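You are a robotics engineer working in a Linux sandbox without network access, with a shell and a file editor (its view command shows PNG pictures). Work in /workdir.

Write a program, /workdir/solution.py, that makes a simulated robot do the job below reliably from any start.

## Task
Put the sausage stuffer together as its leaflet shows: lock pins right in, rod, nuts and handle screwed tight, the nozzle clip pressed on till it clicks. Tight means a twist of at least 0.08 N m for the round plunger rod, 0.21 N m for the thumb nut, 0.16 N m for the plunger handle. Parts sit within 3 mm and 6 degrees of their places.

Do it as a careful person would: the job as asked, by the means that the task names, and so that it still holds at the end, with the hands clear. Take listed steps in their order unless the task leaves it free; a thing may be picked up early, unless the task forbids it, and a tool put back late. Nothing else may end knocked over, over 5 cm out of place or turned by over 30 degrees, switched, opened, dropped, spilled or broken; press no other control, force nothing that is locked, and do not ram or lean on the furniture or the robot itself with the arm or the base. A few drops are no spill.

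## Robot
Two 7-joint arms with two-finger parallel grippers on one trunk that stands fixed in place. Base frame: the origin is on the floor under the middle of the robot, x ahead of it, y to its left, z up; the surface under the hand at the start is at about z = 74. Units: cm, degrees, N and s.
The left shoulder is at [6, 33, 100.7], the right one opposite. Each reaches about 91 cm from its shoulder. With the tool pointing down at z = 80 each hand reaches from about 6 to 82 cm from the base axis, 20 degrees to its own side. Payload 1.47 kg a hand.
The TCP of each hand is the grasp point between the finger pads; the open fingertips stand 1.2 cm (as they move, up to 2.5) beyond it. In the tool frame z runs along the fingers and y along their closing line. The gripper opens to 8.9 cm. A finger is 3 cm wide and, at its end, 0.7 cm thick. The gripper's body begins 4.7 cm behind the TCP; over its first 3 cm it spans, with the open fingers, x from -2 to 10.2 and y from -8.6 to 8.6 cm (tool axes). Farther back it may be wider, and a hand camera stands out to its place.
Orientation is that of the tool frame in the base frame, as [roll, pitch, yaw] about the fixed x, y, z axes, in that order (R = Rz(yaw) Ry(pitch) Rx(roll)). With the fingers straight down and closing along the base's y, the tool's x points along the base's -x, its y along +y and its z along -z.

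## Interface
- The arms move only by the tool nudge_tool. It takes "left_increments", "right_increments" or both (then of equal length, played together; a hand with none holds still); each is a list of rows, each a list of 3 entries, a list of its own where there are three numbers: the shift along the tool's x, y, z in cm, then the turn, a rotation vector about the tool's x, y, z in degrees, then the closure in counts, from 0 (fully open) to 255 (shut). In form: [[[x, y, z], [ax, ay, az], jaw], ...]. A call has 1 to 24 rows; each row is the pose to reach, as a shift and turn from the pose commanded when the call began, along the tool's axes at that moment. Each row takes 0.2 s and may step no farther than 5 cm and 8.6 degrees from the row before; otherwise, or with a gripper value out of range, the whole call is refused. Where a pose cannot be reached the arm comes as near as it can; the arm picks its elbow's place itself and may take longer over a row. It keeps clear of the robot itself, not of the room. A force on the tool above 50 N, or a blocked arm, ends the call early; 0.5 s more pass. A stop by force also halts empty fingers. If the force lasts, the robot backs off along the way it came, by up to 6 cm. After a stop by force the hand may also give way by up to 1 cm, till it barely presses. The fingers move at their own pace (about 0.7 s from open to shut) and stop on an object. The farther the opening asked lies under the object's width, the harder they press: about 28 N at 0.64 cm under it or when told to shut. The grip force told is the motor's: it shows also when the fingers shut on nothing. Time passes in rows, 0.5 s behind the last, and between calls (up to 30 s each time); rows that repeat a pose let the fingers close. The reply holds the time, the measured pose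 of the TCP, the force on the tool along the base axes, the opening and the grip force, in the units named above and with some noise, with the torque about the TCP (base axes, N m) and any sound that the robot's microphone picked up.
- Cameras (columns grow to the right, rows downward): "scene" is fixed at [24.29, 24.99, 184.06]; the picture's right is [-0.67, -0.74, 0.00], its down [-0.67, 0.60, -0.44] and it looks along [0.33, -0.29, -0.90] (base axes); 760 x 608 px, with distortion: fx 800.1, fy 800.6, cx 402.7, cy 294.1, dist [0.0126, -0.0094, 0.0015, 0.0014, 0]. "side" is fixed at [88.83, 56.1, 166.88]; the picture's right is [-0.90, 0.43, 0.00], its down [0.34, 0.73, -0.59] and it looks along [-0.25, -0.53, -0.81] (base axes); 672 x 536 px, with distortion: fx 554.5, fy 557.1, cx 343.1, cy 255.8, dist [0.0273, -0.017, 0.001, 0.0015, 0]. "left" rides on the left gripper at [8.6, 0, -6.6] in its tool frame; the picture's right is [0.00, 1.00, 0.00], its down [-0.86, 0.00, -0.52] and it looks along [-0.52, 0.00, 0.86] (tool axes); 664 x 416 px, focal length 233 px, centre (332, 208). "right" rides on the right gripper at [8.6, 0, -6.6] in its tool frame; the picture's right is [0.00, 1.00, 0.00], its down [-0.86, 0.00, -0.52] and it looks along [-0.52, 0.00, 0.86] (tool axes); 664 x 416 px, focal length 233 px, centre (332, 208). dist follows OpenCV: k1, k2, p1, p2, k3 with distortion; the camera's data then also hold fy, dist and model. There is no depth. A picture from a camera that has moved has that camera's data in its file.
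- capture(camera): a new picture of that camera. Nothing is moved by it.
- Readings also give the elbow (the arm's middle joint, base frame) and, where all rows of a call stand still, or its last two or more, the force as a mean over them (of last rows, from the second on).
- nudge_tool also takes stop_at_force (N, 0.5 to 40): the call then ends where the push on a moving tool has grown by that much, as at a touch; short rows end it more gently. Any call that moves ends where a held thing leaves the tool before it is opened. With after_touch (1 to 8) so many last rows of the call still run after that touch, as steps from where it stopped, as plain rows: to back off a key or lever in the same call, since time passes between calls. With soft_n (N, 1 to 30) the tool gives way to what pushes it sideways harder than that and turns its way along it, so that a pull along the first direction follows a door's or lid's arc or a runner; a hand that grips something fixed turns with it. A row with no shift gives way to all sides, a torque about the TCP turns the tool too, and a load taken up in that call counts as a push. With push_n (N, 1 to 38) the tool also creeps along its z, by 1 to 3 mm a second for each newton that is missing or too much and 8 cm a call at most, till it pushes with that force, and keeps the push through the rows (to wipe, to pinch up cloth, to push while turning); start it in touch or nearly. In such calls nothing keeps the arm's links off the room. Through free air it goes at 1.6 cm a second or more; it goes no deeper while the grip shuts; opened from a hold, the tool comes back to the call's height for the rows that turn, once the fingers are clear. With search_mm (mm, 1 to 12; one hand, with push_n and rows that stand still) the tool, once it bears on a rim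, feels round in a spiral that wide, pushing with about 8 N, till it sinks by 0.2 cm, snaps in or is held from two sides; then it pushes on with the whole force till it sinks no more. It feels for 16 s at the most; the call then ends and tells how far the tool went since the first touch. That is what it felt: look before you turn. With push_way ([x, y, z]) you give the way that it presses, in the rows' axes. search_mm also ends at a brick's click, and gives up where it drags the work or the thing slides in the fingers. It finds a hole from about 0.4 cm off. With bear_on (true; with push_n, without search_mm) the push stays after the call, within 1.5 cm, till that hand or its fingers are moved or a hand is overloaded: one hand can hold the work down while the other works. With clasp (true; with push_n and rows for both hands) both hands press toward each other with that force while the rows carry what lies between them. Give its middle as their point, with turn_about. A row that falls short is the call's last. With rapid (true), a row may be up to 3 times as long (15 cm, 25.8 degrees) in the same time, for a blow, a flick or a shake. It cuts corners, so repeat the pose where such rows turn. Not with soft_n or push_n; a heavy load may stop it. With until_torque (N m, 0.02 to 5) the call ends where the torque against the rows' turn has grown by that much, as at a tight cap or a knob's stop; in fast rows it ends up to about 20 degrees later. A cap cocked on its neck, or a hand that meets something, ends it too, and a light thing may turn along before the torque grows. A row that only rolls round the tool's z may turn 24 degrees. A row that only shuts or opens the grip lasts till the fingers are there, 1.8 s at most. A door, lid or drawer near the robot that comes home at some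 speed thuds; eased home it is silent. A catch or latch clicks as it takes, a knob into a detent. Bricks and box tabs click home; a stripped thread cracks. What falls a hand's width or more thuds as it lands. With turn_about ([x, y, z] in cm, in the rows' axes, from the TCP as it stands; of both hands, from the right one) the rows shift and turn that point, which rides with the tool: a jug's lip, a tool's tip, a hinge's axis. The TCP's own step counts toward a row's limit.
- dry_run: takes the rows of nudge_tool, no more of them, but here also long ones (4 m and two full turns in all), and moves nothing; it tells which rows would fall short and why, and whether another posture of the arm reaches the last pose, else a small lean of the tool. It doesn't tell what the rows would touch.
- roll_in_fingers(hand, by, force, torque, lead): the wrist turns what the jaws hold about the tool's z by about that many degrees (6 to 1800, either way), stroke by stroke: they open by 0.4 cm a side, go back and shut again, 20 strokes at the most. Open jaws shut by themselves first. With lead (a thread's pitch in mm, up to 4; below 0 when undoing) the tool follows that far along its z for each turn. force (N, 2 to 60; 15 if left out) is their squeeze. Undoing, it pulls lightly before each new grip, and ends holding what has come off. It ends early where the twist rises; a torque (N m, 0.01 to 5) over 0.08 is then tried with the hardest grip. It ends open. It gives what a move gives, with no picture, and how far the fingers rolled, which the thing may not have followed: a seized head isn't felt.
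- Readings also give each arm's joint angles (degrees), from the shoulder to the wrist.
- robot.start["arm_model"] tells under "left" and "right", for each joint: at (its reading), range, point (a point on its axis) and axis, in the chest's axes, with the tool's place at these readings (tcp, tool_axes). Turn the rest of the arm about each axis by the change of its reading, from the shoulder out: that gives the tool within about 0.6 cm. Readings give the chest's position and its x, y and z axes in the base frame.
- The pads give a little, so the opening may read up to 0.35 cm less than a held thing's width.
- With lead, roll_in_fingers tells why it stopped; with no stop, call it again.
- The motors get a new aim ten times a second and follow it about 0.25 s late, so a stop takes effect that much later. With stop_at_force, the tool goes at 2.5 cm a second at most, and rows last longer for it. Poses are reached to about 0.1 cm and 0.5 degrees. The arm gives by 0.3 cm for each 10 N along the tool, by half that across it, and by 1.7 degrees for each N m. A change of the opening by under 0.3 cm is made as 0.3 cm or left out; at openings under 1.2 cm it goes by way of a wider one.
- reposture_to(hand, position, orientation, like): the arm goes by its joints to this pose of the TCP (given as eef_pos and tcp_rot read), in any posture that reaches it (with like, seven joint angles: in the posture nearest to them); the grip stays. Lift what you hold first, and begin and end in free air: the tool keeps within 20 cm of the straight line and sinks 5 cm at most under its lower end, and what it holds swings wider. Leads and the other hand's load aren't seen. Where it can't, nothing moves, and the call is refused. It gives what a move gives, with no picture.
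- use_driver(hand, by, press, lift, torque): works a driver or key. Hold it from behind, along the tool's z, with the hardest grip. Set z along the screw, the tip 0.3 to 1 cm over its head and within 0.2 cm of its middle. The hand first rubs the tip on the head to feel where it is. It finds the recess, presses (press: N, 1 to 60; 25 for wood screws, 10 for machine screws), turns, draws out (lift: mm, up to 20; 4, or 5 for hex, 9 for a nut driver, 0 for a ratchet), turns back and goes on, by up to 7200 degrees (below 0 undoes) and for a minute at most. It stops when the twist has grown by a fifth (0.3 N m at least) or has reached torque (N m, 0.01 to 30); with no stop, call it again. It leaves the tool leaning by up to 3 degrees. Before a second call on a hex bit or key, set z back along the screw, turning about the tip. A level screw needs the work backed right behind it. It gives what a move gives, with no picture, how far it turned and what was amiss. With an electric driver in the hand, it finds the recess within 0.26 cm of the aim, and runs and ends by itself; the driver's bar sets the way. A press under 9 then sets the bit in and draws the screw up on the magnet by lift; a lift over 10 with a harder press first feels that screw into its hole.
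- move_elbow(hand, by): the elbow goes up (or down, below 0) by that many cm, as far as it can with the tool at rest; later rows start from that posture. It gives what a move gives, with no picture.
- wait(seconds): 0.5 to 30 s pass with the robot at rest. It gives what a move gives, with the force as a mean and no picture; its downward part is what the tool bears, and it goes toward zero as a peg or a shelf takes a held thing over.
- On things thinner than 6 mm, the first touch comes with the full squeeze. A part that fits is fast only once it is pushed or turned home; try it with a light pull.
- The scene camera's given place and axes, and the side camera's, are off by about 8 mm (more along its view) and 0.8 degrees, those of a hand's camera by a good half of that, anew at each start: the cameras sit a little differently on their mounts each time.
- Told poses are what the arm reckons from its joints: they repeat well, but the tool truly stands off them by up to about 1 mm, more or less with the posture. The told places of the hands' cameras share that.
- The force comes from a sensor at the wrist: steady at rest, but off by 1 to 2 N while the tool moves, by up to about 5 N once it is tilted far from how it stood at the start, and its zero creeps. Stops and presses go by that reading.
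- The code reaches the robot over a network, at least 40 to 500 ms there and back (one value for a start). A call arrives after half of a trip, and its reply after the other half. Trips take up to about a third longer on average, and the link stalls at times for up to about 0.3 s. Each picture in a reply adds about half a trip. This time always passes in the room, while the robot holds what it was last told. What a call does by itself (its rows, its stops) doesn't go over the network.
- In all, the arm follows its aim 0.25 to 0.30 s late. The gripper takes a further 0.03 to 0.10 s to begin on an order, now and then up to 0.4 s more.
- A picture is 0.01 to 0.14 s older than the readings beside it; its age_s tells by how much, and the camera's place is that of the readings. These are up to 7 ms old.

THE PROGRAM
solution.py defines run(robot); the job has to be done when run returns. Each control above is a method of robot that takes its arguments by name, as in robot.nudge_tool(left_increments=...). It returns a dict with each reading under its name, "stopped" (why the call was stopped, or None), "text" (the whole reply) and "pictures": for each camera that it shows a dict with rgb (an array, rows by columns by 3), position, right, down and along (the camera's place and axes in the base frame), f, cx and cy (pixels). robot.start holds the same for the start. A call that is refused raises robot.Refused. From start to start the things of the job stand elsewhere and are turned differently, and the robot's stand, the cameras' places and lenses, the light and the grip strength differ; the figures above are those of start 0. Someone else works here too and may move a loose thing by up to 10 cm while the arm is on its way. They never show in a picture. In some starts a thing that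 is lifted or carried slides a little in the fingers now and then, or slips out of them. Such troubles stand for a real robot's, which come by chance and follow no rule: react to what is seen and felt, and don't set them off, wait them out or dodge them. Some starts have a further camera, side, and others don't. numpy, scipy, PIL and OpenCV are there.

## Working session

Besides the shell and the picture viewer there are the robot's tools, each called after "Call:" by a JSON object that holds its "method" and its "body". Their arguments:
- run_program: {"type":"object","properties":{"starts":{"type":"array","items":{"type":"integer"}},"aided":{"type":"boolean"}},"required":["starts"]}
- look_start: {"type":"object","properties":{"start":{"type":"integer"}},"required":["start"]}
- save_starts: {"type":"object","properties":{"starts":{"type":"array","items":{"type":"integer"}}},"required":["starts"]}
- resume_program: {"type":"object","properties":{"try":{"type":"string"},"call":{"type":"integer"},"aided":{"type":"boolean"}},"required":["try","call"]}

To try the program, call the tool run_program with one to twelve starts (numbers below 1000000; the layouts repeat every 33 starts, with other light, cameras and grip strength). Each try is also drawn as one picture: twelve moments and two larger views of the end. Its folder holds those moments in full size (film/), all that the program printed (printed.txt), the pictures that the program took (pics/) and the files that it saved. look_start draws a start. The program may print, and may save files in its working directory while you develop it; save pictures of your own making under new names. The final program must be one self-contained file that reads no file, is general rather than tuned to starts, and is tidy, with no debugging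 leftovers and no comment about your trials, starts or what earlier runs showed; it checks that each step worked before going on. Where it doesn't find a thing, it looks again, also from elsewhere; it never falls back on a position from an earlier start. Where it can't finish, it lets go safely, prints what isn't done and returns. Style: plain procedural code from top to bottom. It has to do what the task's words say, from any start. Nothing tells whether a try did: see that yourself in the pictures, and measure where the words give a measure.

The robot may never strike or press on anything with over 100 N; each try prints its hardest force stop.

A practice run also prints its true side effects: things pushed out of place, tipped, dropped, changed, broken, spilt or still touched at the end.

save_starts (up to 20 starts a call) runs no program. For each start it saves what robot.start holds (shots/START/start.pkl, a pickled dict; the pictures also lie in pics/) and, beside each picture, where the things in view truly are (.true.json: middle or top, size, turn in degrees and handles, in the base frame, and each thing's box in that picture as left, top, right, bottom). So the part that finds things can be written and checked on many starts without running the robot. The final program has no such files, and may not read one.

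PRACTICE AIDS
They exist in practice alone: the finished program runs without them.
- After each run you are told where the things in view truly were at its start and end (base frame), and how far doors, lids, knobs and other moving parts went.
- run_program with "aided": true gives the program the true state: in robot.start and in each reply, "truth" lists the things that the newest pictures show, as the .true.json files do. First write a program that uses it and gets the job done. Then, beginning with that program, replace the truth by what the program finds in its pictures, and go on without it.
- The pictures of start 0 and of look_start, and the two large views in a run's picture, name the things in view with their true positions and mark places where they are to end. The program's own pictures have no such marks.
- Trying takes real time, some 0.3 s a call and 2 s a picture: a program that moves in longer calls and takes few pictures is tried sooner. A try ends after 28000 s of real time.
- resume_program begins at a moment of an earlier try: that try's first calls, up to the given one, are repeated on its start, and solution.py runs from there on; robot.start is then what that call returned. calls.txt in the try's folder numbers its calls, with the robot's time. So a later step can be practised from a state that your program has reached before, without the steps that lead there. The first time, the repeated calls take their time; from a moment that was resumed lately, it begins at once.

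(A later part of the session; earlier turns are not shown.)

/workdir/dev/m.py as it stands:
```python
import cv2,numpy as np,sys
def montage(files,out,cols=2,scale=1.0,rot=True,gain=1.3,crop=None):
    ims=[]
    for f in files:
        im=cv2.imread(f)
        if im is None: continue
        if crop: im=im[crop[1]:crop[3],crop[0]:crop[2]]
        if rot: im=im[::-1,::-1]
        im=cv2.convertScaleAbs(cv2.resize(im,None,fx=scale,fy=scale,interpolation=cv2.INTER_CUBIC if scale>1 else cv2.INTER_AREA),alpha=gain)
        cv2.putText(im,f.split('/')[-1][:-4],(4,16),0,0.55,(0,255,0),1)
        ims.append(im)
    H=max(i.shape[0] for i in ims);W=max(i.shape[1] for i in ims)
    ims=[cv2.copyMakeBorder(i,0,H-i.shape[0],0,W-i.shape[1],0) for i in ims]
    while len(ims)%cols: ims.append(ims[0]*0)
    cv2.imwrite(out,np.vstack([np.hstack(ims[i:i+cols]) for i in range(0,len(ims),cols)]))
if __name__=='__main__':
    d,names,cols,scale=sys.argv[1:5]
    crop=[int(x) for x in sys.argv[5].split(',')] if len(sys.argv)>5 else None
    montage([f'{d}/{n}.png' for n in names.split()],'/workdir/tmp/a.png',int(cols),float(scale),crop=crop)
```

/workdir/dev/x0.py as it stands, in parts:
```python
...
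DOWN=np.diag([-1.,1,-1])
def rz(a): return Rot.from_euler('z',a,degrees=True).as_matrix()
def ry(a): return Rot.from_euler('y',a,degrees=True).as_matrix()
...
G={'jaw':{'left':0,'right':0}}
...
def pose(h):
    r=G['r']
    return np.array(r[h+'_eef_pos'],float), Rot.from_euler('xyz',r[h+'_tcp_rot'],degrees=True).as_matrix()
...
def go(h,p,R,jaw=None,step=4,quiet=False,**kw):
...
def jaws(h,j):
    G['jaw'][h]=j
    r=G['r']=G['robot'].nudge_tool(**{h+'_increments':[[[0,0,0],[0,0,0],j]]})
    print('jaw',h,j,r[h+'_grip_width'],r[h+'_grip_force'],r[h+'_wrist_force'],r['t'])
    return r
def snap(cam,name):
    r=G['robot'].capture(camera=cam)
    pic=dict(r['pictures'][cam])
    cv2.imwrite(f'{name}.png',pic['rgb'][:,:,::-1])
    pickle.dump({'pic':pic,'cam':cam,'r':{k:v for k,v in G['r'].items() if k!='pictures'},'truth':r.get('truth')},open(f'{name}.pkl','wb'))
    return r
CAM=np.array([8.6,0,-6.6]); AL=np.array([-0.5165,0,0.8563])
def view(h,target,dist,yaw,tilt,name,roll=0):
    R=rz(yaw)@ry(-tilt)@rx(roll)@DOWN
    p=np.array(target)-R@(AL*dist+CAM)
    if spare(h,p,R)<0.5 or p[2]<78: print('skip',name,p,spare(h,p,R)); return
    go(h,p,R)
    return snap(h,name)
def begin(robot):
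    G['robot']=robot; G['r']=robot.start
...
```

View /workdir/tmp/b.png

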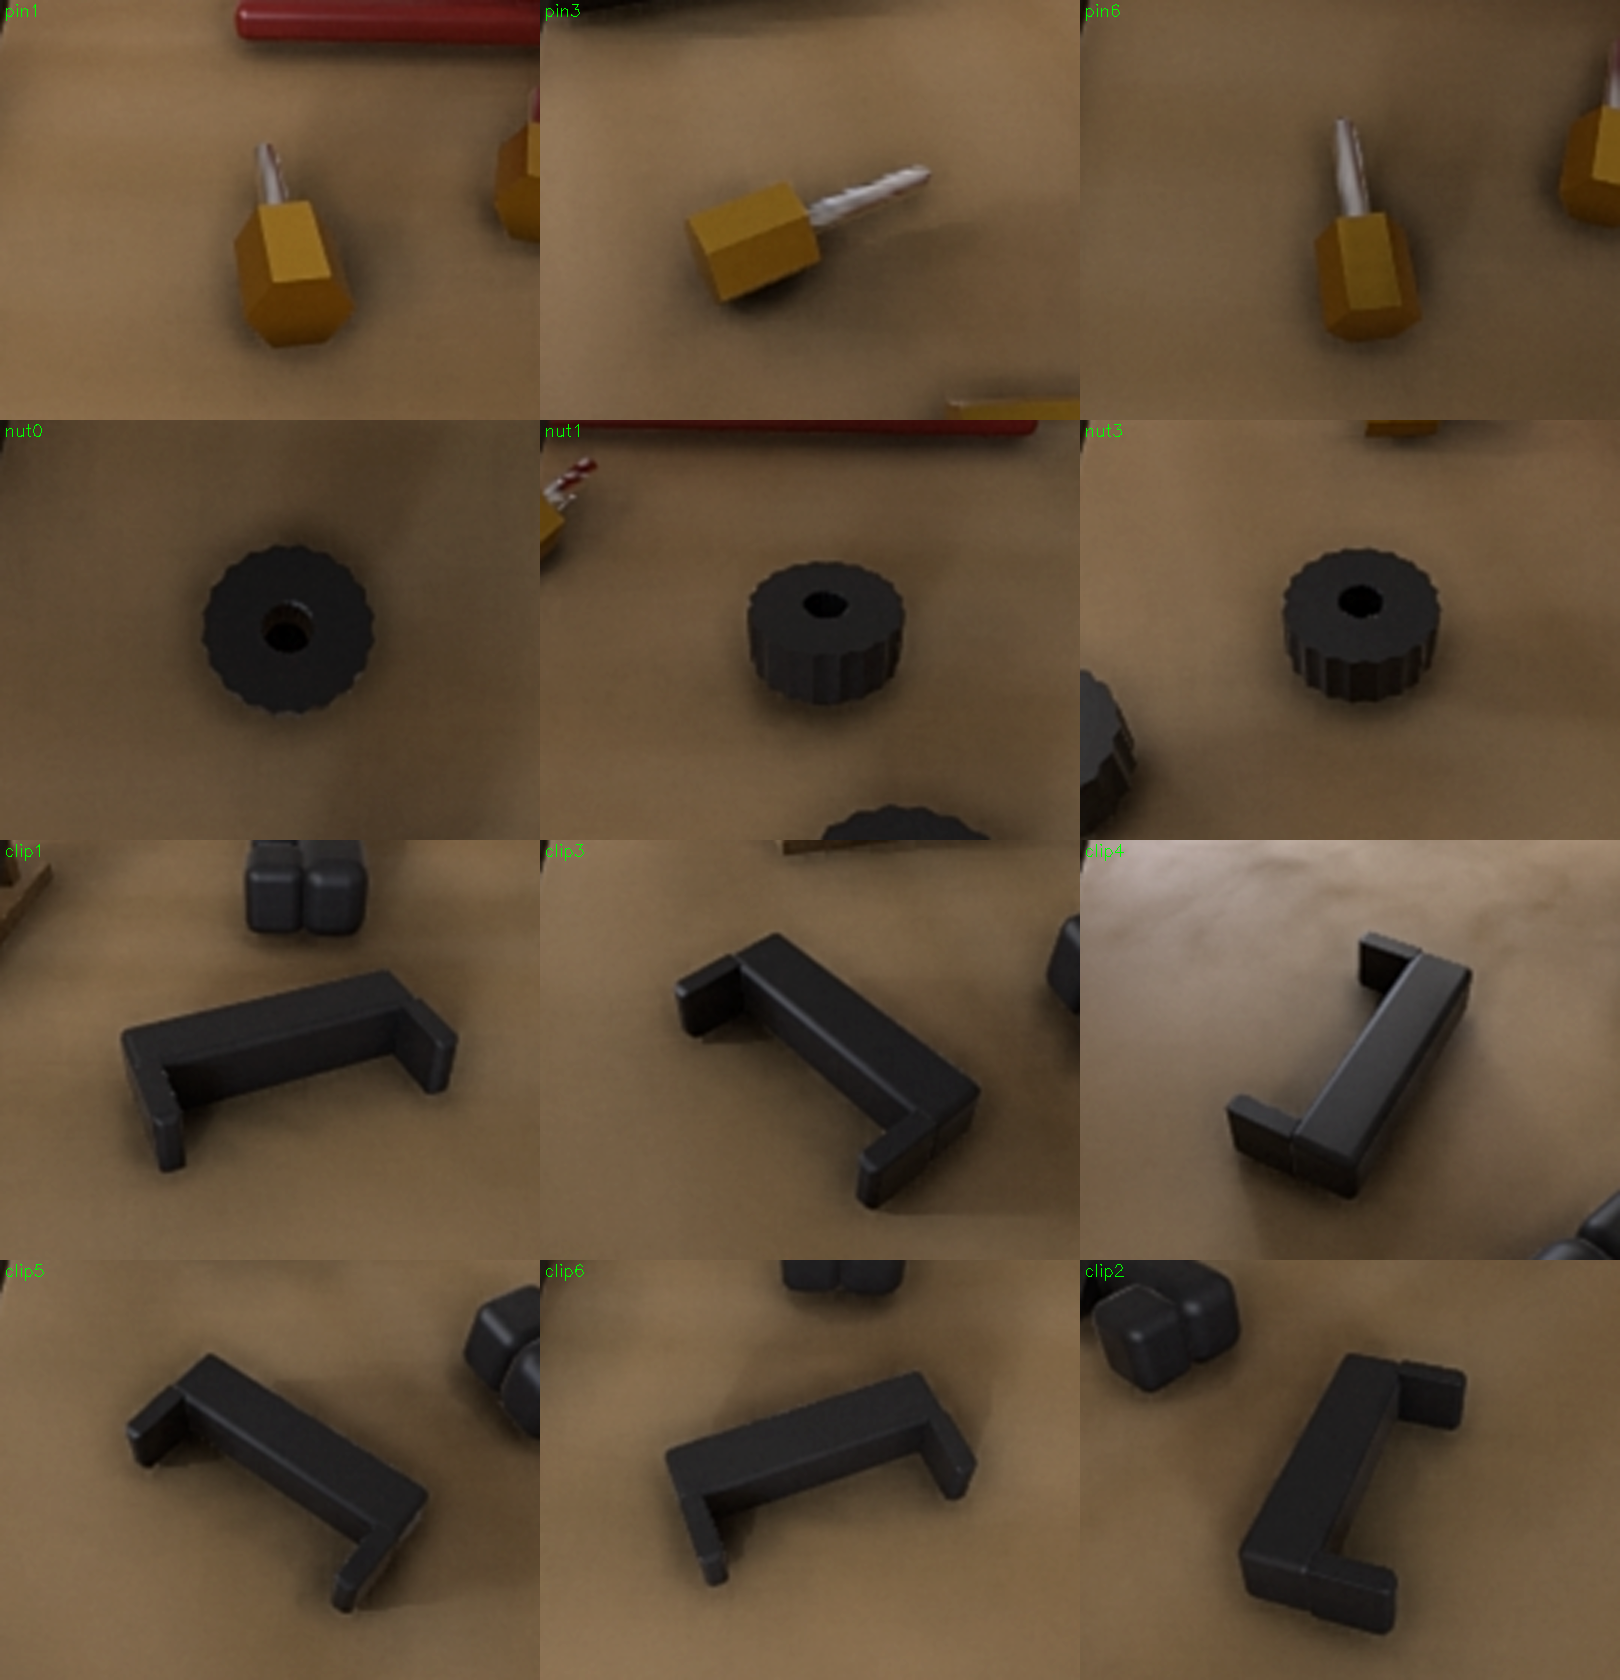

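View /workdir/tmp/a.png

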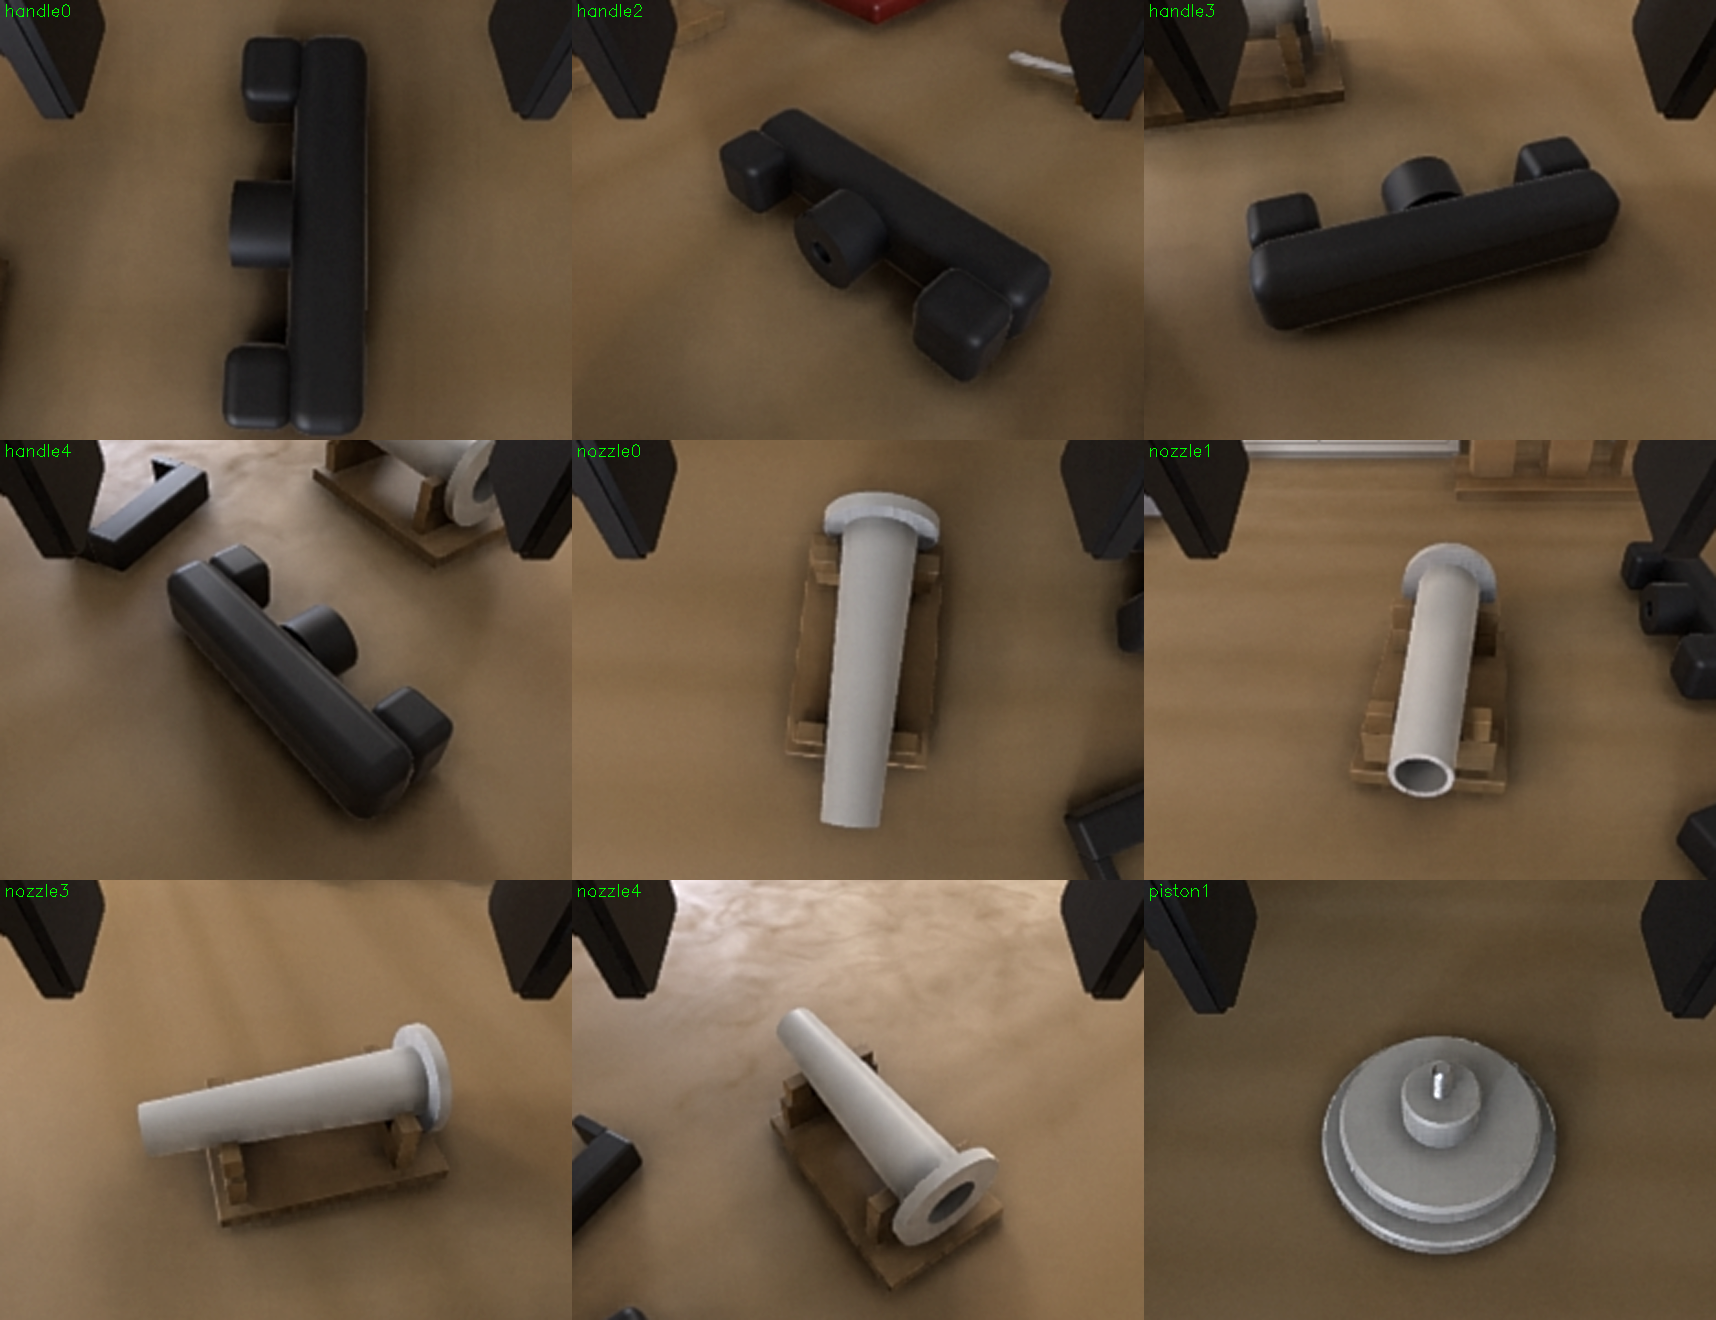

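```bash
cd /workdir; python3 dev/m.py runs/004_start2 "rack0 rack1 rack2 rack3 gasket0 seal3 bar1 piston3 grip1" 3 1.7 162,28,502,368
```

```text
(no output)
```

View /workdir/tmp/a.png

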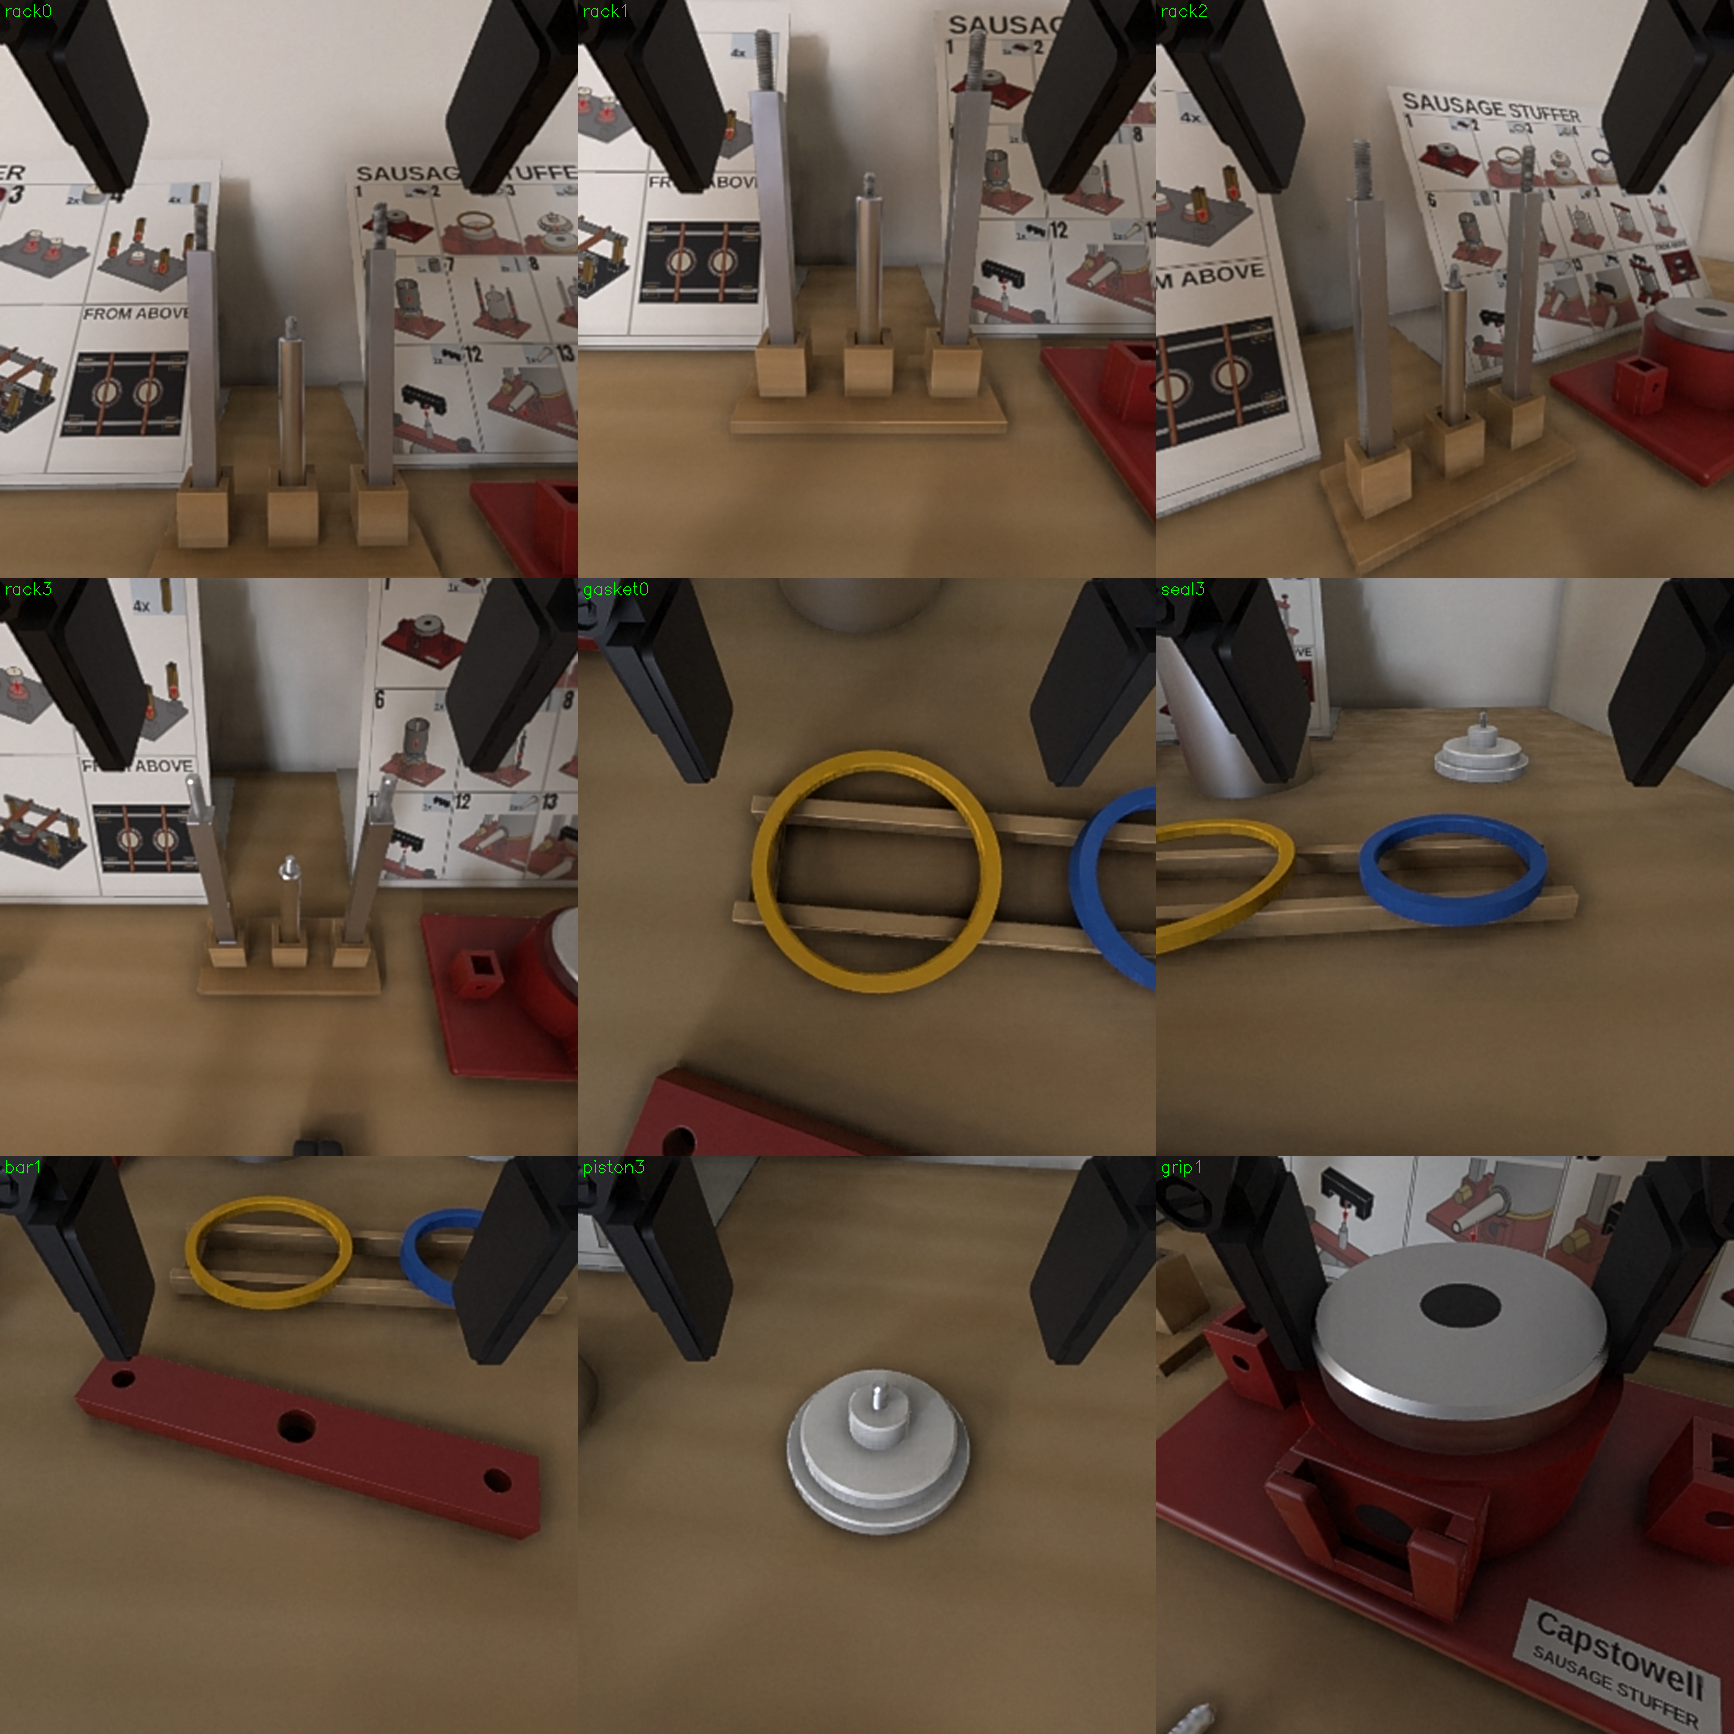

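```bash
cd /workdir; cat dev/x0.py > solution.py; cat >> solution.py <<'E'
def rep(h,p,R,like=None):
    t=time.time()
    kw={} if like is None else {'like':like}
    r=G['r']=G['robot'].reposture_to(hand=h,position=list(map(float,p)),orientation=list(Rot.from_matrix(R).as_euler('xyz',degrees=True)),**kw)
    a,B=pose(h)
    print('rep',h,p,a-p,Rot.from_matrix(B@R.T).as_rotvec(degrees=True),r[h+'_joint angles'],r[h+'_elbow'],r['t'],'real',round(time.time()-t,1))
    return r
def run(robot):
    begin(robot)
    print(time.time())
    L,Rr='left','right'
    # right hand hangs with its closing line along x; the left camera looks along -y
    rep(Rr,[48,-12,96],rz(90)@DOWN)
    print(G['r']['text'])
    view(L,[48,-12,103],26,-90,59,'x',0) if 0 else None
    R=rz(-90)@ry(-59)@rz(0)@DOWN
    p=np.array([48,-12,104])-R@(AL*28+CAM)
    rep(L,p,R)
    for j in (0,128,210,255):
        jaws(Rr,j); snap(L,f'front{j}')
    go(Rr,[48,-12,96],rz(0)@DOWN); 
    snap(L,'side255'); jaws(Rr,0); snap(L,'side0')
    go(Rr,[48,-12,96],rz(45)@DOWN); snap(L,'diag0'); jaws(Rr,200); snap(L,'diag200')
    go(Rr,[48,-12,96],rz(180)@DOWN); snap(L,'side2_200')
    snap('scene','scene'); snap('side','sidecam')
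    for k in range(6):
        p,R=pose(Rr); go(Rr,p+[0.05,0.03,-0.04],R)
    for k in range(3):
        go(Rr,[50,-10,95],rz(170)@DOWN)
    for d in (4,-4):
        r=G['r']=robot.move_elbow(hand=Rr,by=d); print(r[Rr+'_elbow'],r[Rr+'_joint angles'],r['t'])
    t=time.time(); c=time.process_time(); a=np.random.rand(1000,1000); 
    for k in range(20): np.sin(a)
    print('cpu',time.time()-t,time.process_time()-c)
    import os; print(os.cpu_count(),os.getcwd()); print(time.time())
E
```

```text
(no output)
```

Call:
{"method": "run_program", "body": {"starts": [2,5,9], "aided": true}}

```text
start 2: the program ran to its end; ended at 37 s after 33 calls; force stops 0; side effects: none; picture: runs/005_start2/film.png
truly, at the start (base frame, cm): stuffer base middle [70.1, 8.0, 77.7], turned -92.0 degrees; yellow gasket middle [52.6, -13.8, 75.5], turned -94.0 degrees; white piston middle [69.4, -31.0, 76.3], turned -83.0 degrees; blue seal middle [51.8, -25.2, 75.6], turned -94.0 degrees; steel barrel middle [69.4, -12.8, 79.0], turned 123.0 degrees; square post middle [73.5, 35.5, 84.3], turned -90.0 degrees; lock pin middle [55.1, 17.8, 74.8], turned -82.0 degrees; square post middle [73.5, 25.5, 84.3], turned -90.0 degrees; lock pin middle [57.8, 11.8, 74.8], turned -107.0 degrees; red crossbar middle [40.7, -15.3, 74.7], turned -107.0 degrees; white nozzle middle [50.0, 39.4, 76.8], turned -96.0 degrees; thumb nut middle [52.3, 4.6, 74.9], turned -163.0 degrees; thumb nut middle [46.2, 3.7, 74.9], turned -58.0 degrees; round plunger rod middle [73.5, 30.5, 81.1], turned -90.0 degrees; plunger handle middle [55.5, 28.9, 75.1], turned -2.0 degrees; nozzle clip middle [45.2, 29.6, 74.7], turned 112.0 degrees
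truly, at the end (base frame, cm): stuffer base middle [70.1, 8.0, 77.7], turned -92.0 degrees; yellow gasket middle [52.6, -13.8, 75.5], turned -94.0 degrees; white piston middle [69.4, -31.0, 76.3], turned -83.0 degrees; blue seal middle [51.8, -25.2, 75.6], turned -94.0 degrees; steel barrel middle [69.4, -12.8, 79.0], turned 123.0 degrees; square post middle [73.5, 35.5, 84.3], turned -90.0 degrees; lock pin middle [55.1, 17.8, 74.8], turned -82.0 degrees; square post middle [73.5, 25.5, 84.3], turned -90.0 degrees; lock pin middle [57.8, 11.8, 74.8], turned -107.0 degrees; red crossbar middle [40.7, -15.3, 74.7], turned -107.0 degrees; white nozzle middle [50.0, 39.4, 76.8], turned -96.0 degrees; thumb nut middle [52.3, 4.6, 74.9], turned -163.0 degrees; thumb nut middle [46.2, 3.7, 74.9], turned -58.0 degrees; round plunger rod middle [73.5, 30.5, 81.1], turned -90.0 degrees; plunger handle middle [55.5, 28.9, 75.1], turned -2.0 degrees; nozzle clip middle [45.2, 29.6, 74.7], turned 112.0 degrees
ot: [179.9, -0.1, -180.0]
left_wrist_force: [0.1, 0.4, -0.2]
left_torque: [-0.07, 0.02, 0.0]
left_grip_width: 8.88
left_grip_force: 0.1
left_joint angles: [52.3, -29.7, -17.3, 121.6, -8.6, 87.1, -142.4]
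left_elbow: [1.0, 42.01, 128.59]
right_eef_pos: [48.02, -11.97, 96.0]
right_tcp_rot: [-179.9, -0.2, -90.0]
right_wrist_force: [0.2, -0.2, 0.0]
right_torque: [0.03, 0.03, 0.0]
right_grip_width: 8.88
right_grip_force: 0.1
right_joint angles: [-76.6, -55.6, 77.7, 113.2, 53.7, 86.3, 77.5]
right_elbow: [5.52, -8.91, 118.21]
chest position: [0.0, 0.0, 100.7]
chest axes: [[1.0, 0.0, 0.0], [0.0, 1.0, 0.0], [0.0, 0.0, 1.0]]
rep left [ 48.     5.91 107.92] [ 0.02  0.04 -0.  ] [ 0.1  0.  -0. ] [17.8, -7.8, -5.8, 123.4, 64.3, 67.0, 72.9] [7.29, 33.1, 130.4] 10.3 real 6.5
jaw right 0 8.88 0.1 [0.0, 0.0, 0.3] 11.1
jaw right 128 4.43 0.0 [0.0, 0.0, 0.2] 12.4
jaw right 210 1.55 0.1 [0.1, 0.0, 0.2] 13.8
jaw right 255 0.0 22.6 [0.0, 0.1, 0.2] 14.9
go right [ 48. -12.  96.] err [-0.05  0.    0.  ] [ 0.2 -0.  -0.3] F [0.3, -0.1, 0.2] w 0.0  t 18.0 
jaw right 0 8.88 0.1 [0.2, -0.1, 0.1] 19.5
go right [ 48. -12.  96.] err [-0.01 -0.01 -0.05] [-0.14  0.14  0.3 ] F [0.4, 0.2, 0.1] w 8.88  t 21.4 
jaw right 200 1.95 0.1 [0.2, -0.1, -0.1] 22.9
go right [ 48. -12.  96.] err [-0.05  0.01 -0.06] [-0.1  0.1  0.3] F [0.0, -0.1, 0.2] w 1.95  t 27.1 
go right [ 48.   -11.96  95.9 ] err [-0.01 -0.06  0.  ] [-0.  -0.  -0.2] F [0.2, -0.1, 0.0] w 1.95  t 28.2 
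go right [ 48.04 -11.99  95.86] err [0.03 0.01 0.01] [0. 0. 0.] F [0.4, 0.0, -0.1] w 1.95  t 29.0 
go right [ 48.12 -11.95  95.83] err [ 0.04  0.01 -0.06] [0. 0. 0.] F [0.4, -0.1, -0.2] w 1.95  t 29.8 
go right [ 48.21 -11.91  95.73] err [-0.04 -0.02  0.07] [0. 0. 0.] F [0.3, 0.0, 0.0] w 1.95  t 30.6 
go right [ 48.22 -11.9   95.76] err [0.04 0.   0.02] [0. 0. 0.] F [0.4, -0.1, -0.1] w 1.95  t 31.4 
go right [ 48.31 -11.87  95.74] err [-0.05 -0.02 -0.05] [0. 0. 0.] F [0.2, -0.1, 0.0] w 1.95  t 32.2 
go right [ 50. -10.  95.] err [-0.01  0.11 -0.01] [-0.04 -0.2  -0.3 ] F [0.3, 0.0, 0.0] w 1.95  t 33.2 
go right [ 50. -10.  95.] err [ 0.03 -0.02  0.09] [ 0.06 -0.21  0.3 ] F [-0.1, 0.1, 0.1] w 1.95  t 34.0 
go right [ 50. -10.  95.] err [-0.01 -0.09 -0.02] [-0.16  0.23 -0.3 ] F [0.0, 0.0, 0.0] w 1.95  t 34.8 
[8.99, -18.69, 126.6] [-81.0, -26.2, 98.8, 111.2, 28.1, 67.5, 17.3] 35.9
[7.71, -13.31, 122.9] [-79.5, -40.6, 90.1, 109.7, 42.2, 75.3, 7.8] 37.0
cpu 0.18290972709655762 0.18246845999999994
2 /workdir/runs/005_start2
1798230423.3378756

start 5: the program ran to its end; ended at 47 s after 33 calls; force stops 0; side effects: none; picture: runs/005_start5/film.png
truly, at the start (base frame, cm): stuffer base middle [66.2, 8.2, 77.7], turned -92.0 degrees; yellow gasket middle [53.9, -11.3, 75.5], turned -81.0 degrees; white piston middle [73.6, -30.9, 76.3], turned 31.0 degrees; blue seal middle [55.8, -22.7, 75.6], turned -81.0 degrees; steel barrel middle [72.1, -11.7, 79.0], turned -84.0 degrees; square post middle [71.4, 36.4, 84.3], turned -85.0 degrees; lock pin middle [53.0, 14.1, 74.8], turned -95.0 degrees; square post middle [72.4, 26.5, 84.3], turned -85.0 degrees; lock pin middle [53.2, 9.1, 74.8], turned -60.0 degrees; red crossbar middle [36.7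, -13.2, 74.7], turned -114.0 degrees; white nozzle middle [59.0, 44.8, 76.8], turned -76.0 degrees; thumb nut middle [46.3, 8.9, 74.9], turned 38.0 degrees; thumb nut middle [51.9, 3.0, 74.9], turned -30.0 degrees; round plunger rod middle [71.9, 31.5, 81.1], turned -85.0 degrees; plunger handle middle [60.2, 30.5, 75.1], turned 51.0 degrees; nozzle clip middle [51.5, 25.5, 74.7], turned 82.0 degrees
truly, at the end (base frame, cm): stuffer base middle [66.2, 8.2, 77.7], turned -92.0 degrees; yellow gasket middle [53.9, -11.3, 75.5], turned -81.0 degrees; white piston middle [73.6, -30.9, 76.3], turned 31.0 degrees; blue seal middle [55.8, -22.7, 75.6], turned -81.0 degrees; steel barrel middle [72.1, -11.7, 79.0], turned -84.0 degrees; square post middle [71.4, 36.4, 84.3], turned -85.0 degrees; lock pin middle [53.0, 14.1, 74.8], turned -95.0 degrees; square post middle [72.4, 26.5, 84.3], turned -85.0 degrees; lock pin middle [53.2, 9.1, 74.8], turned -60.0 degrees; red crossbar middle [36.7, -13.2, 74.7], turned -114.0 degrees; white nozzle middle [59.0, 44.8, 76.8], turned -76.0 degrees; thumb nut middle [46.3, 8.9, 74.9], turned 38.0 degrees; thumb nut middle [51.9, 3.0, 74.9], turned -30.0 degrees; round plunger rod middle [71.9, 31.5, 81.1], turned -85.0 degrees; plunger handle middle [60.2, 30.5, 75.1], turned 51.0 degrees; nozzle clip middle [51.5, 25.5, 74.7], turned 82.0 degrees
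.1, -179.9]
left_wrist_force: [-0.1, 0.1, 0.2]
left_torque: [-0.02, -0.01, 0.0]
left_grip_width: 8.88
left_grip_force: 0.1
left_joint angles: [45.3, -22.8, -22.5, 127.4, -8.8, 74.1, -153.1]
left_elbow: [2.58, 39.31, 129.63]
right_eef_pos: [48.04, -11.96, 95.98]
right_tcp_rot: [-179.9, -0.2, -90.0]
right_wrist_force: [0.3, 0.3, 0.0]
right_torque: [-0.04, 0.05, -0.01]
right_grip_width: 8.88
right_grip_force: 0.1
right_joint angles: [29.5, 0.6, -2.8, 117.5, -0.3, 61.9, 116.8]
right_elbow: [10.9, -30.49, 129.89]
chest position: [0.01, -0.01, 100.71]
chest axes: [[1.0, 0.0, 0.0], [0.0, 1.0, 0.0], [0.0, 0.0, 1.0]]
rep left [ 48.     5.91 107.92] [0.01 0.01 0.02] [ 0.2  -0.21  0.04] [14.1, -7.9, -2.3, 123.5, 64.6, 67.3, 72.7] [7.2, 32.91, 130.39] 11.4 real 5.7
jaw right 0 8.88 0.1 [0.1, -0.1, 0.0] 12.4
jaw right 128 4.4 0.1 [0.2, -0.1, -0.1] 14.1
jaw right 210 1.6 0.1 [0.0, -0.1, 0.0] 15.7
jaw right 255 0.0 22.8 [0.2, -0.1, 0.0] 17.2
go right [ 48. -12.  96.] err [ 0.06 -0.05 -0.02] [-0.   0.1 -0. ] F [0.1, 0.0, 0.0] w 0.0  t 22.6 
jaw right 0 8.88 0.1 [0.1, -0.1, -0.1] 24.7
go right [ 48. -12.  96.] err [-0.07  0.01 -0.01] [0.14 0.   0.  ] F [0.1, 0.0, -0.2] w 8.88  t 27.0 
jaw right 200 1.88 0.0 [0.2, 0.0, 0.0] 29.4
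go right [ 48. -12.  96.] err [0.06 0.   0.06] [-0.   0.2  0.4] F [0.2, -0.3, 0.1] w 1.88  t 33.9 
go right [ 48.11 -11.97  96.02] err [-0.06 -0.02  0.03] [ 0.   0.  -0.1] F [0.1, -0.1, 0.1] w 1.88  t 36.0 
go right [ 48.1  -11.96  96.01] err [ 0.05  0.05 -0.08] [-0.1 -0.   0. ] F [0.2, 0.1, -0.1] w 1.88  t 36.9 
go right [ 48.2  -11.88  95.89] err [-0.05 -0.04  0.04] [ 0.1  0.  -0.1] F [0.1, 0.1, 0.0] w 1.88  t 37.9 
go right [ 48.2  -11.89  95.89] err [ 0.06 -0.05 -0.04] [0. 0. 0.] F [0.0, -0.1, 0.0] w 1.88  t 38.8 
go right [ 48.31 -11.91  95.81] err [-0.07  0.1   0.03] [-0.  -0.   0.1] F [0.1, -0.3, 0.1] w 1.88  t 39.8 
go right [ 48.29 -11.78  95.8 ] err [ 0.   -0.03  0.03] [0. 0. 0.] F [0.2, -0.5, 0.4] w 1.88  t 40.7 
go right [ 50. -10.  95.] err [ 0.09 -0.01 -0.03] [-0.21 -0.06 -0.1 ] F [0.1, -0.1, 0.0] w 1.88  t 41.9 
go right [ 50. -10.  95.] err [-0.09 -0.03 -0.04] [ 0.3  -0.05 -0.  ] F [0.1, 0.1, 0.2] w 1.88  t 42.8 
go right [ 50. -10.  95.] err [0.04 0.02 0.  ] [-0.12 -0.08 -0.  ] F [0.2, 0.1, 0.0] w 1.88  t 43.8 
[10.59, -23.2, 128.39] [91.9, 15.6, -69.6, 112.0, 16.2, 63.4, 25.6] 44.9
[8.0, -15.21, 124.38] [100.6, 35.4, -87.2, 110.4, 37.3, 71.8, 10.7] 46.6
cpu 0.17890357971191406 0.17880792
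2 /workdir/runs/005_start5
1798230427.36862

start 9: the program ran to its end; ended at 42 s after 33 calls; force stops 0; side effects: none; picture: runs/005_start9/film.png
truly, at the start (base frame, cm): stuffer base middle [67.9, 9.9, 77.7], turned -93.0 degrees; yellow gasket middle [48.1, -10.5, 75.5], turned -111.0 degrees; white piston middle [65.6, -33.1, 76.3], turned -39.0 degrees; blue seal middle [43.9, -21.2, 75.6], turned -111.0 degrees; steel barrel middle [81.1, -32.5, 79.0], turned -157.0 degrees; square post middle [71.7, 37.2, 84.3], turned -88.0 degrees; lock pin middle [50.5, 18.9, 74.8], turned -112.0 degrees; square post middle [72.1, 27.2, 84.3], turned -88.0 degrees; lock pin middle [55.9, 11.9, 74.8], turned -121.0 degrees; red crossbar middle [69.1, -15.2, 74.7], turned -86.0 degrees; white nozzle middle [57.6, 45.5, 76.8], turned -121.0 degrees; thumb nut middle [45.3, 8.2, 74.9], turned 10.0 degrees; thumb nut middle [56.6, 6.4, 74.9], turned -93.0 degrees; round plunger rod middle [71.9, 32.2, 81.1], turned -88.0 degrees; plunger handle middle [55.0, 27.2, 75.1], turned -138.0 degrees; nozzle clip middle [39.6, 23.9, 74.7], turned -168.0 degrees
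truly, at the end (base frame, cm): stuffer base middle [67.9, 9.9, 77.7], turned -93.0 degrees; yellow gasket middle [48.1, -10.5, 75.5], turned -111.0 degrees; white piston middle [65.6, -33.1, 76.3], turned -39.0 degrees; blue seal middle [43.9, -21.2, 75.6], turned -111.0 degrees; steel barrel middle [81.1, -32.5, 79.0], turned -157.0 degrees; square post middle [71.7, 37.2, 84.3], turned -88.0 degrees; lock pin middle [50.5, 18.9, 74.8], turned -112.0 degrees; square post middle [72.1, 27.2, 84.3], turned -88.0 degrees; lock pin middle [55.9, 11.9, 74.8], turned -121.0 degrees; red crossbar middle [69.1, -15.2, 74.7], turned -86.0 degrees; white nozzle middle [57.6, 45.5, 76.8], turned -121.0 degrees; thumb nut middle [45.3, 8.2, 74.9], turned 10.0 degrees; thumb nut middle [56.6, 6.4, 74.9], turned -93.0 degrees; round plunger rod middle [71.9, 32.2, 81.1], turned -88.0 degrees; plunger handle middle [55.0, 27.2, 75.1], turned -138.0 degrees; nozzle clip middle [39.6, 23.9, 74.7], turned -168.0 degrees
ot: [-179.9, -0.1, -179.8]
left_wrist_force: [-0.2, 0.2, -0.3]
left_torque: [-0.03, -0.03, 0.0]
left_grip_width: 8.88
left_grip_force: 0.1
left_joint angles: [74.3, -35.8, -41.8, 120.3, -22.8, 88.2, -140.7]
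left_elbow: [5.62, 47.4, 126.7]
right_eef_pos: [48.06, -12.04, 96.01]
right_tcp_rot: [-180.0, -0.1, -90.0]
right_wrist_force: [0.1, 0.0, 0.2]
right_torque: [0.0, 0.02, 0.0]
right_grip_width: 8.88
right_grip_force: 0.0
right_joint angles: [23.1, 0.6, 3.4, 117.4, -0.1, 62.1, 116.6]
right_elbow: [10.99, -30.51, 129.9]
chest position: [0.01, 0.0, 100.7]
chest axes: [[1.0, 0.0, 0.0], [0.0, 1.0, 0.0], [0.0, 0.0, 1.0]]
rep left [ 48.     5.91 107.92] [-0.01  0.03  0.01] [-0.1   0.15  0.14] [16.1, -7.8, -4.3, 123.5, 64.7, 67.4, 72.9] [7.3, 32.99, 130.39] 10.9 real 6.5
jaw right 0 8.88 0.0 [0.1, 0.1, 0.2] 11.7
jaw right 128 4.45 0.1 [0.1, 0.1, 0.0] 13.4
jaw right 210 1.55 0.0 [0.1, 0.1, 0.0] 14.8
jaw right 255 0.0 23.0 [0.1, 0.1, 0.1] 16.1
go right [ 48. -12.  96.] err [-0.05 -0.03  0.01] [-0.  -0.2 -0.1] F [0.0, -0.2, 0.1] w 0.0  t 21.2 
jaw right 0 8.88 0.0 [0.1, 0.2, 0.0] 23.0
go right [ 48. -12.  96.] err [0.02 0.06 0.  ] [0.14 0.28 0.2 ] F [0.0, 0.3, 0.2] w 8.88  t 25.1 
jaw right 200 1.93 0.0 [0.1, 0.1, 0.0] 26.8
go right [ 48. -12.  96.] err [0.04 0.04 0.02] [-0.1  0.1 -0.1] F [0.3, 0.0, 0.1] w 1.93  t 31.1 
go right [ 48.09 -11.93  95.98] err [-0.05 -0.04  0.04] [-0.  -0.  -0.3] F [0.4, 0.2, 0.0] w 1.93  t 32.6 
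go right [ 48.09 -11.94  95.98] err [ 0.06 -0.03 -0.08] [0. 0. 0.] F [-0.1, -0.1, 0.1] w 1.93  t 33.5 
go right [ 48.2  -11.94  95.86] err [-0.04  0.08  0.06] [0.  0.  0.1] F [0.0, -0.1, 0.3] w 1.93  t 34.4 
go right [ 48.21 -11.83  95.88] err [-0.04 -0.05  0.04] [-0.  -0.  -0.1] F [0.1, -0.1, 0.2] w 1.93  t 35.3 
go right [ 48.22 -11.85  95.88] err [ 0.05 -0.03 -0.05] [0. 0. 0.] F [0.1, 0.1, 0.3] w 1.93  t 36.1 
go right [ 48.32 -11.85  95.79] err [-0.05 -0.02  0.04] [0. 0. 0.] F [0.0, 0.0, 0.3] w 1.93  t 37.0 
go right [ 50. -10.  95.] err [ 0.09  0.05 -0.03] [-0.21 -0.06  0.1 ] F [0.2, -0.1, 0.1] w 1.93  t 38.0 
go right [ 50. -10.  95.] err [-0.04  0.03 -0.02] [-0.13 -0.18  0.2 ] F [0.2, -0.1, 0.2] w 1.93  t 38.9 
go right [ 50. -10.  95.] err [-0.03 -0.04  0.  ] [ 0.3  -0.05  0.2 ] F [0.1, 0.0, 0.2] w 1.93  t 39.8 
[10.6, -23.4, 128.51] [92.0, 15.2, -69.8, 112.3, 16.3, 63.1, 25.7] 40.8
[8.0, -15.29, 124.6] [100.7, 35.0, -87.3, 110.7, 37.5, 71.6, 10.8] 42.1
cpu 0.1803598403930664 0.18033725999999994
2 /workdir/runs/005_start9
1798230424.5182
```

```bash
cd /workdir; ls runs; for d in runs/00[5-9]*; do head -1 $d/printed.txt; tail -1 $d/printed.txt; done
```

```text
003_start0
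004_start2
005_start2
005_start5
005_start9
1798230374.6885939
1798230423.3378756
1798230372.9920158
1798230427.36862
1798230371.5463185
1798230424.5182
```

```bash
cd /workdir; python3 dev/m.py runs/005_start5 "front0 front128 front255 side0 side255 diag0" 3 2.2 202,40,462,330; cp tmp/a.png tmp/b.png; python3 - <<'E'
import sys; sys.path.insert(0,'dev')
from m import montage
montage([f'runs/004_start2/{n}.png' for n in ('jaw0','jaw170','jaw255')],'tmp/a.png',3,2.6,rot=False,gain=2.6,crop=(110,236,350,416))
E
```

```text
(no output)
```

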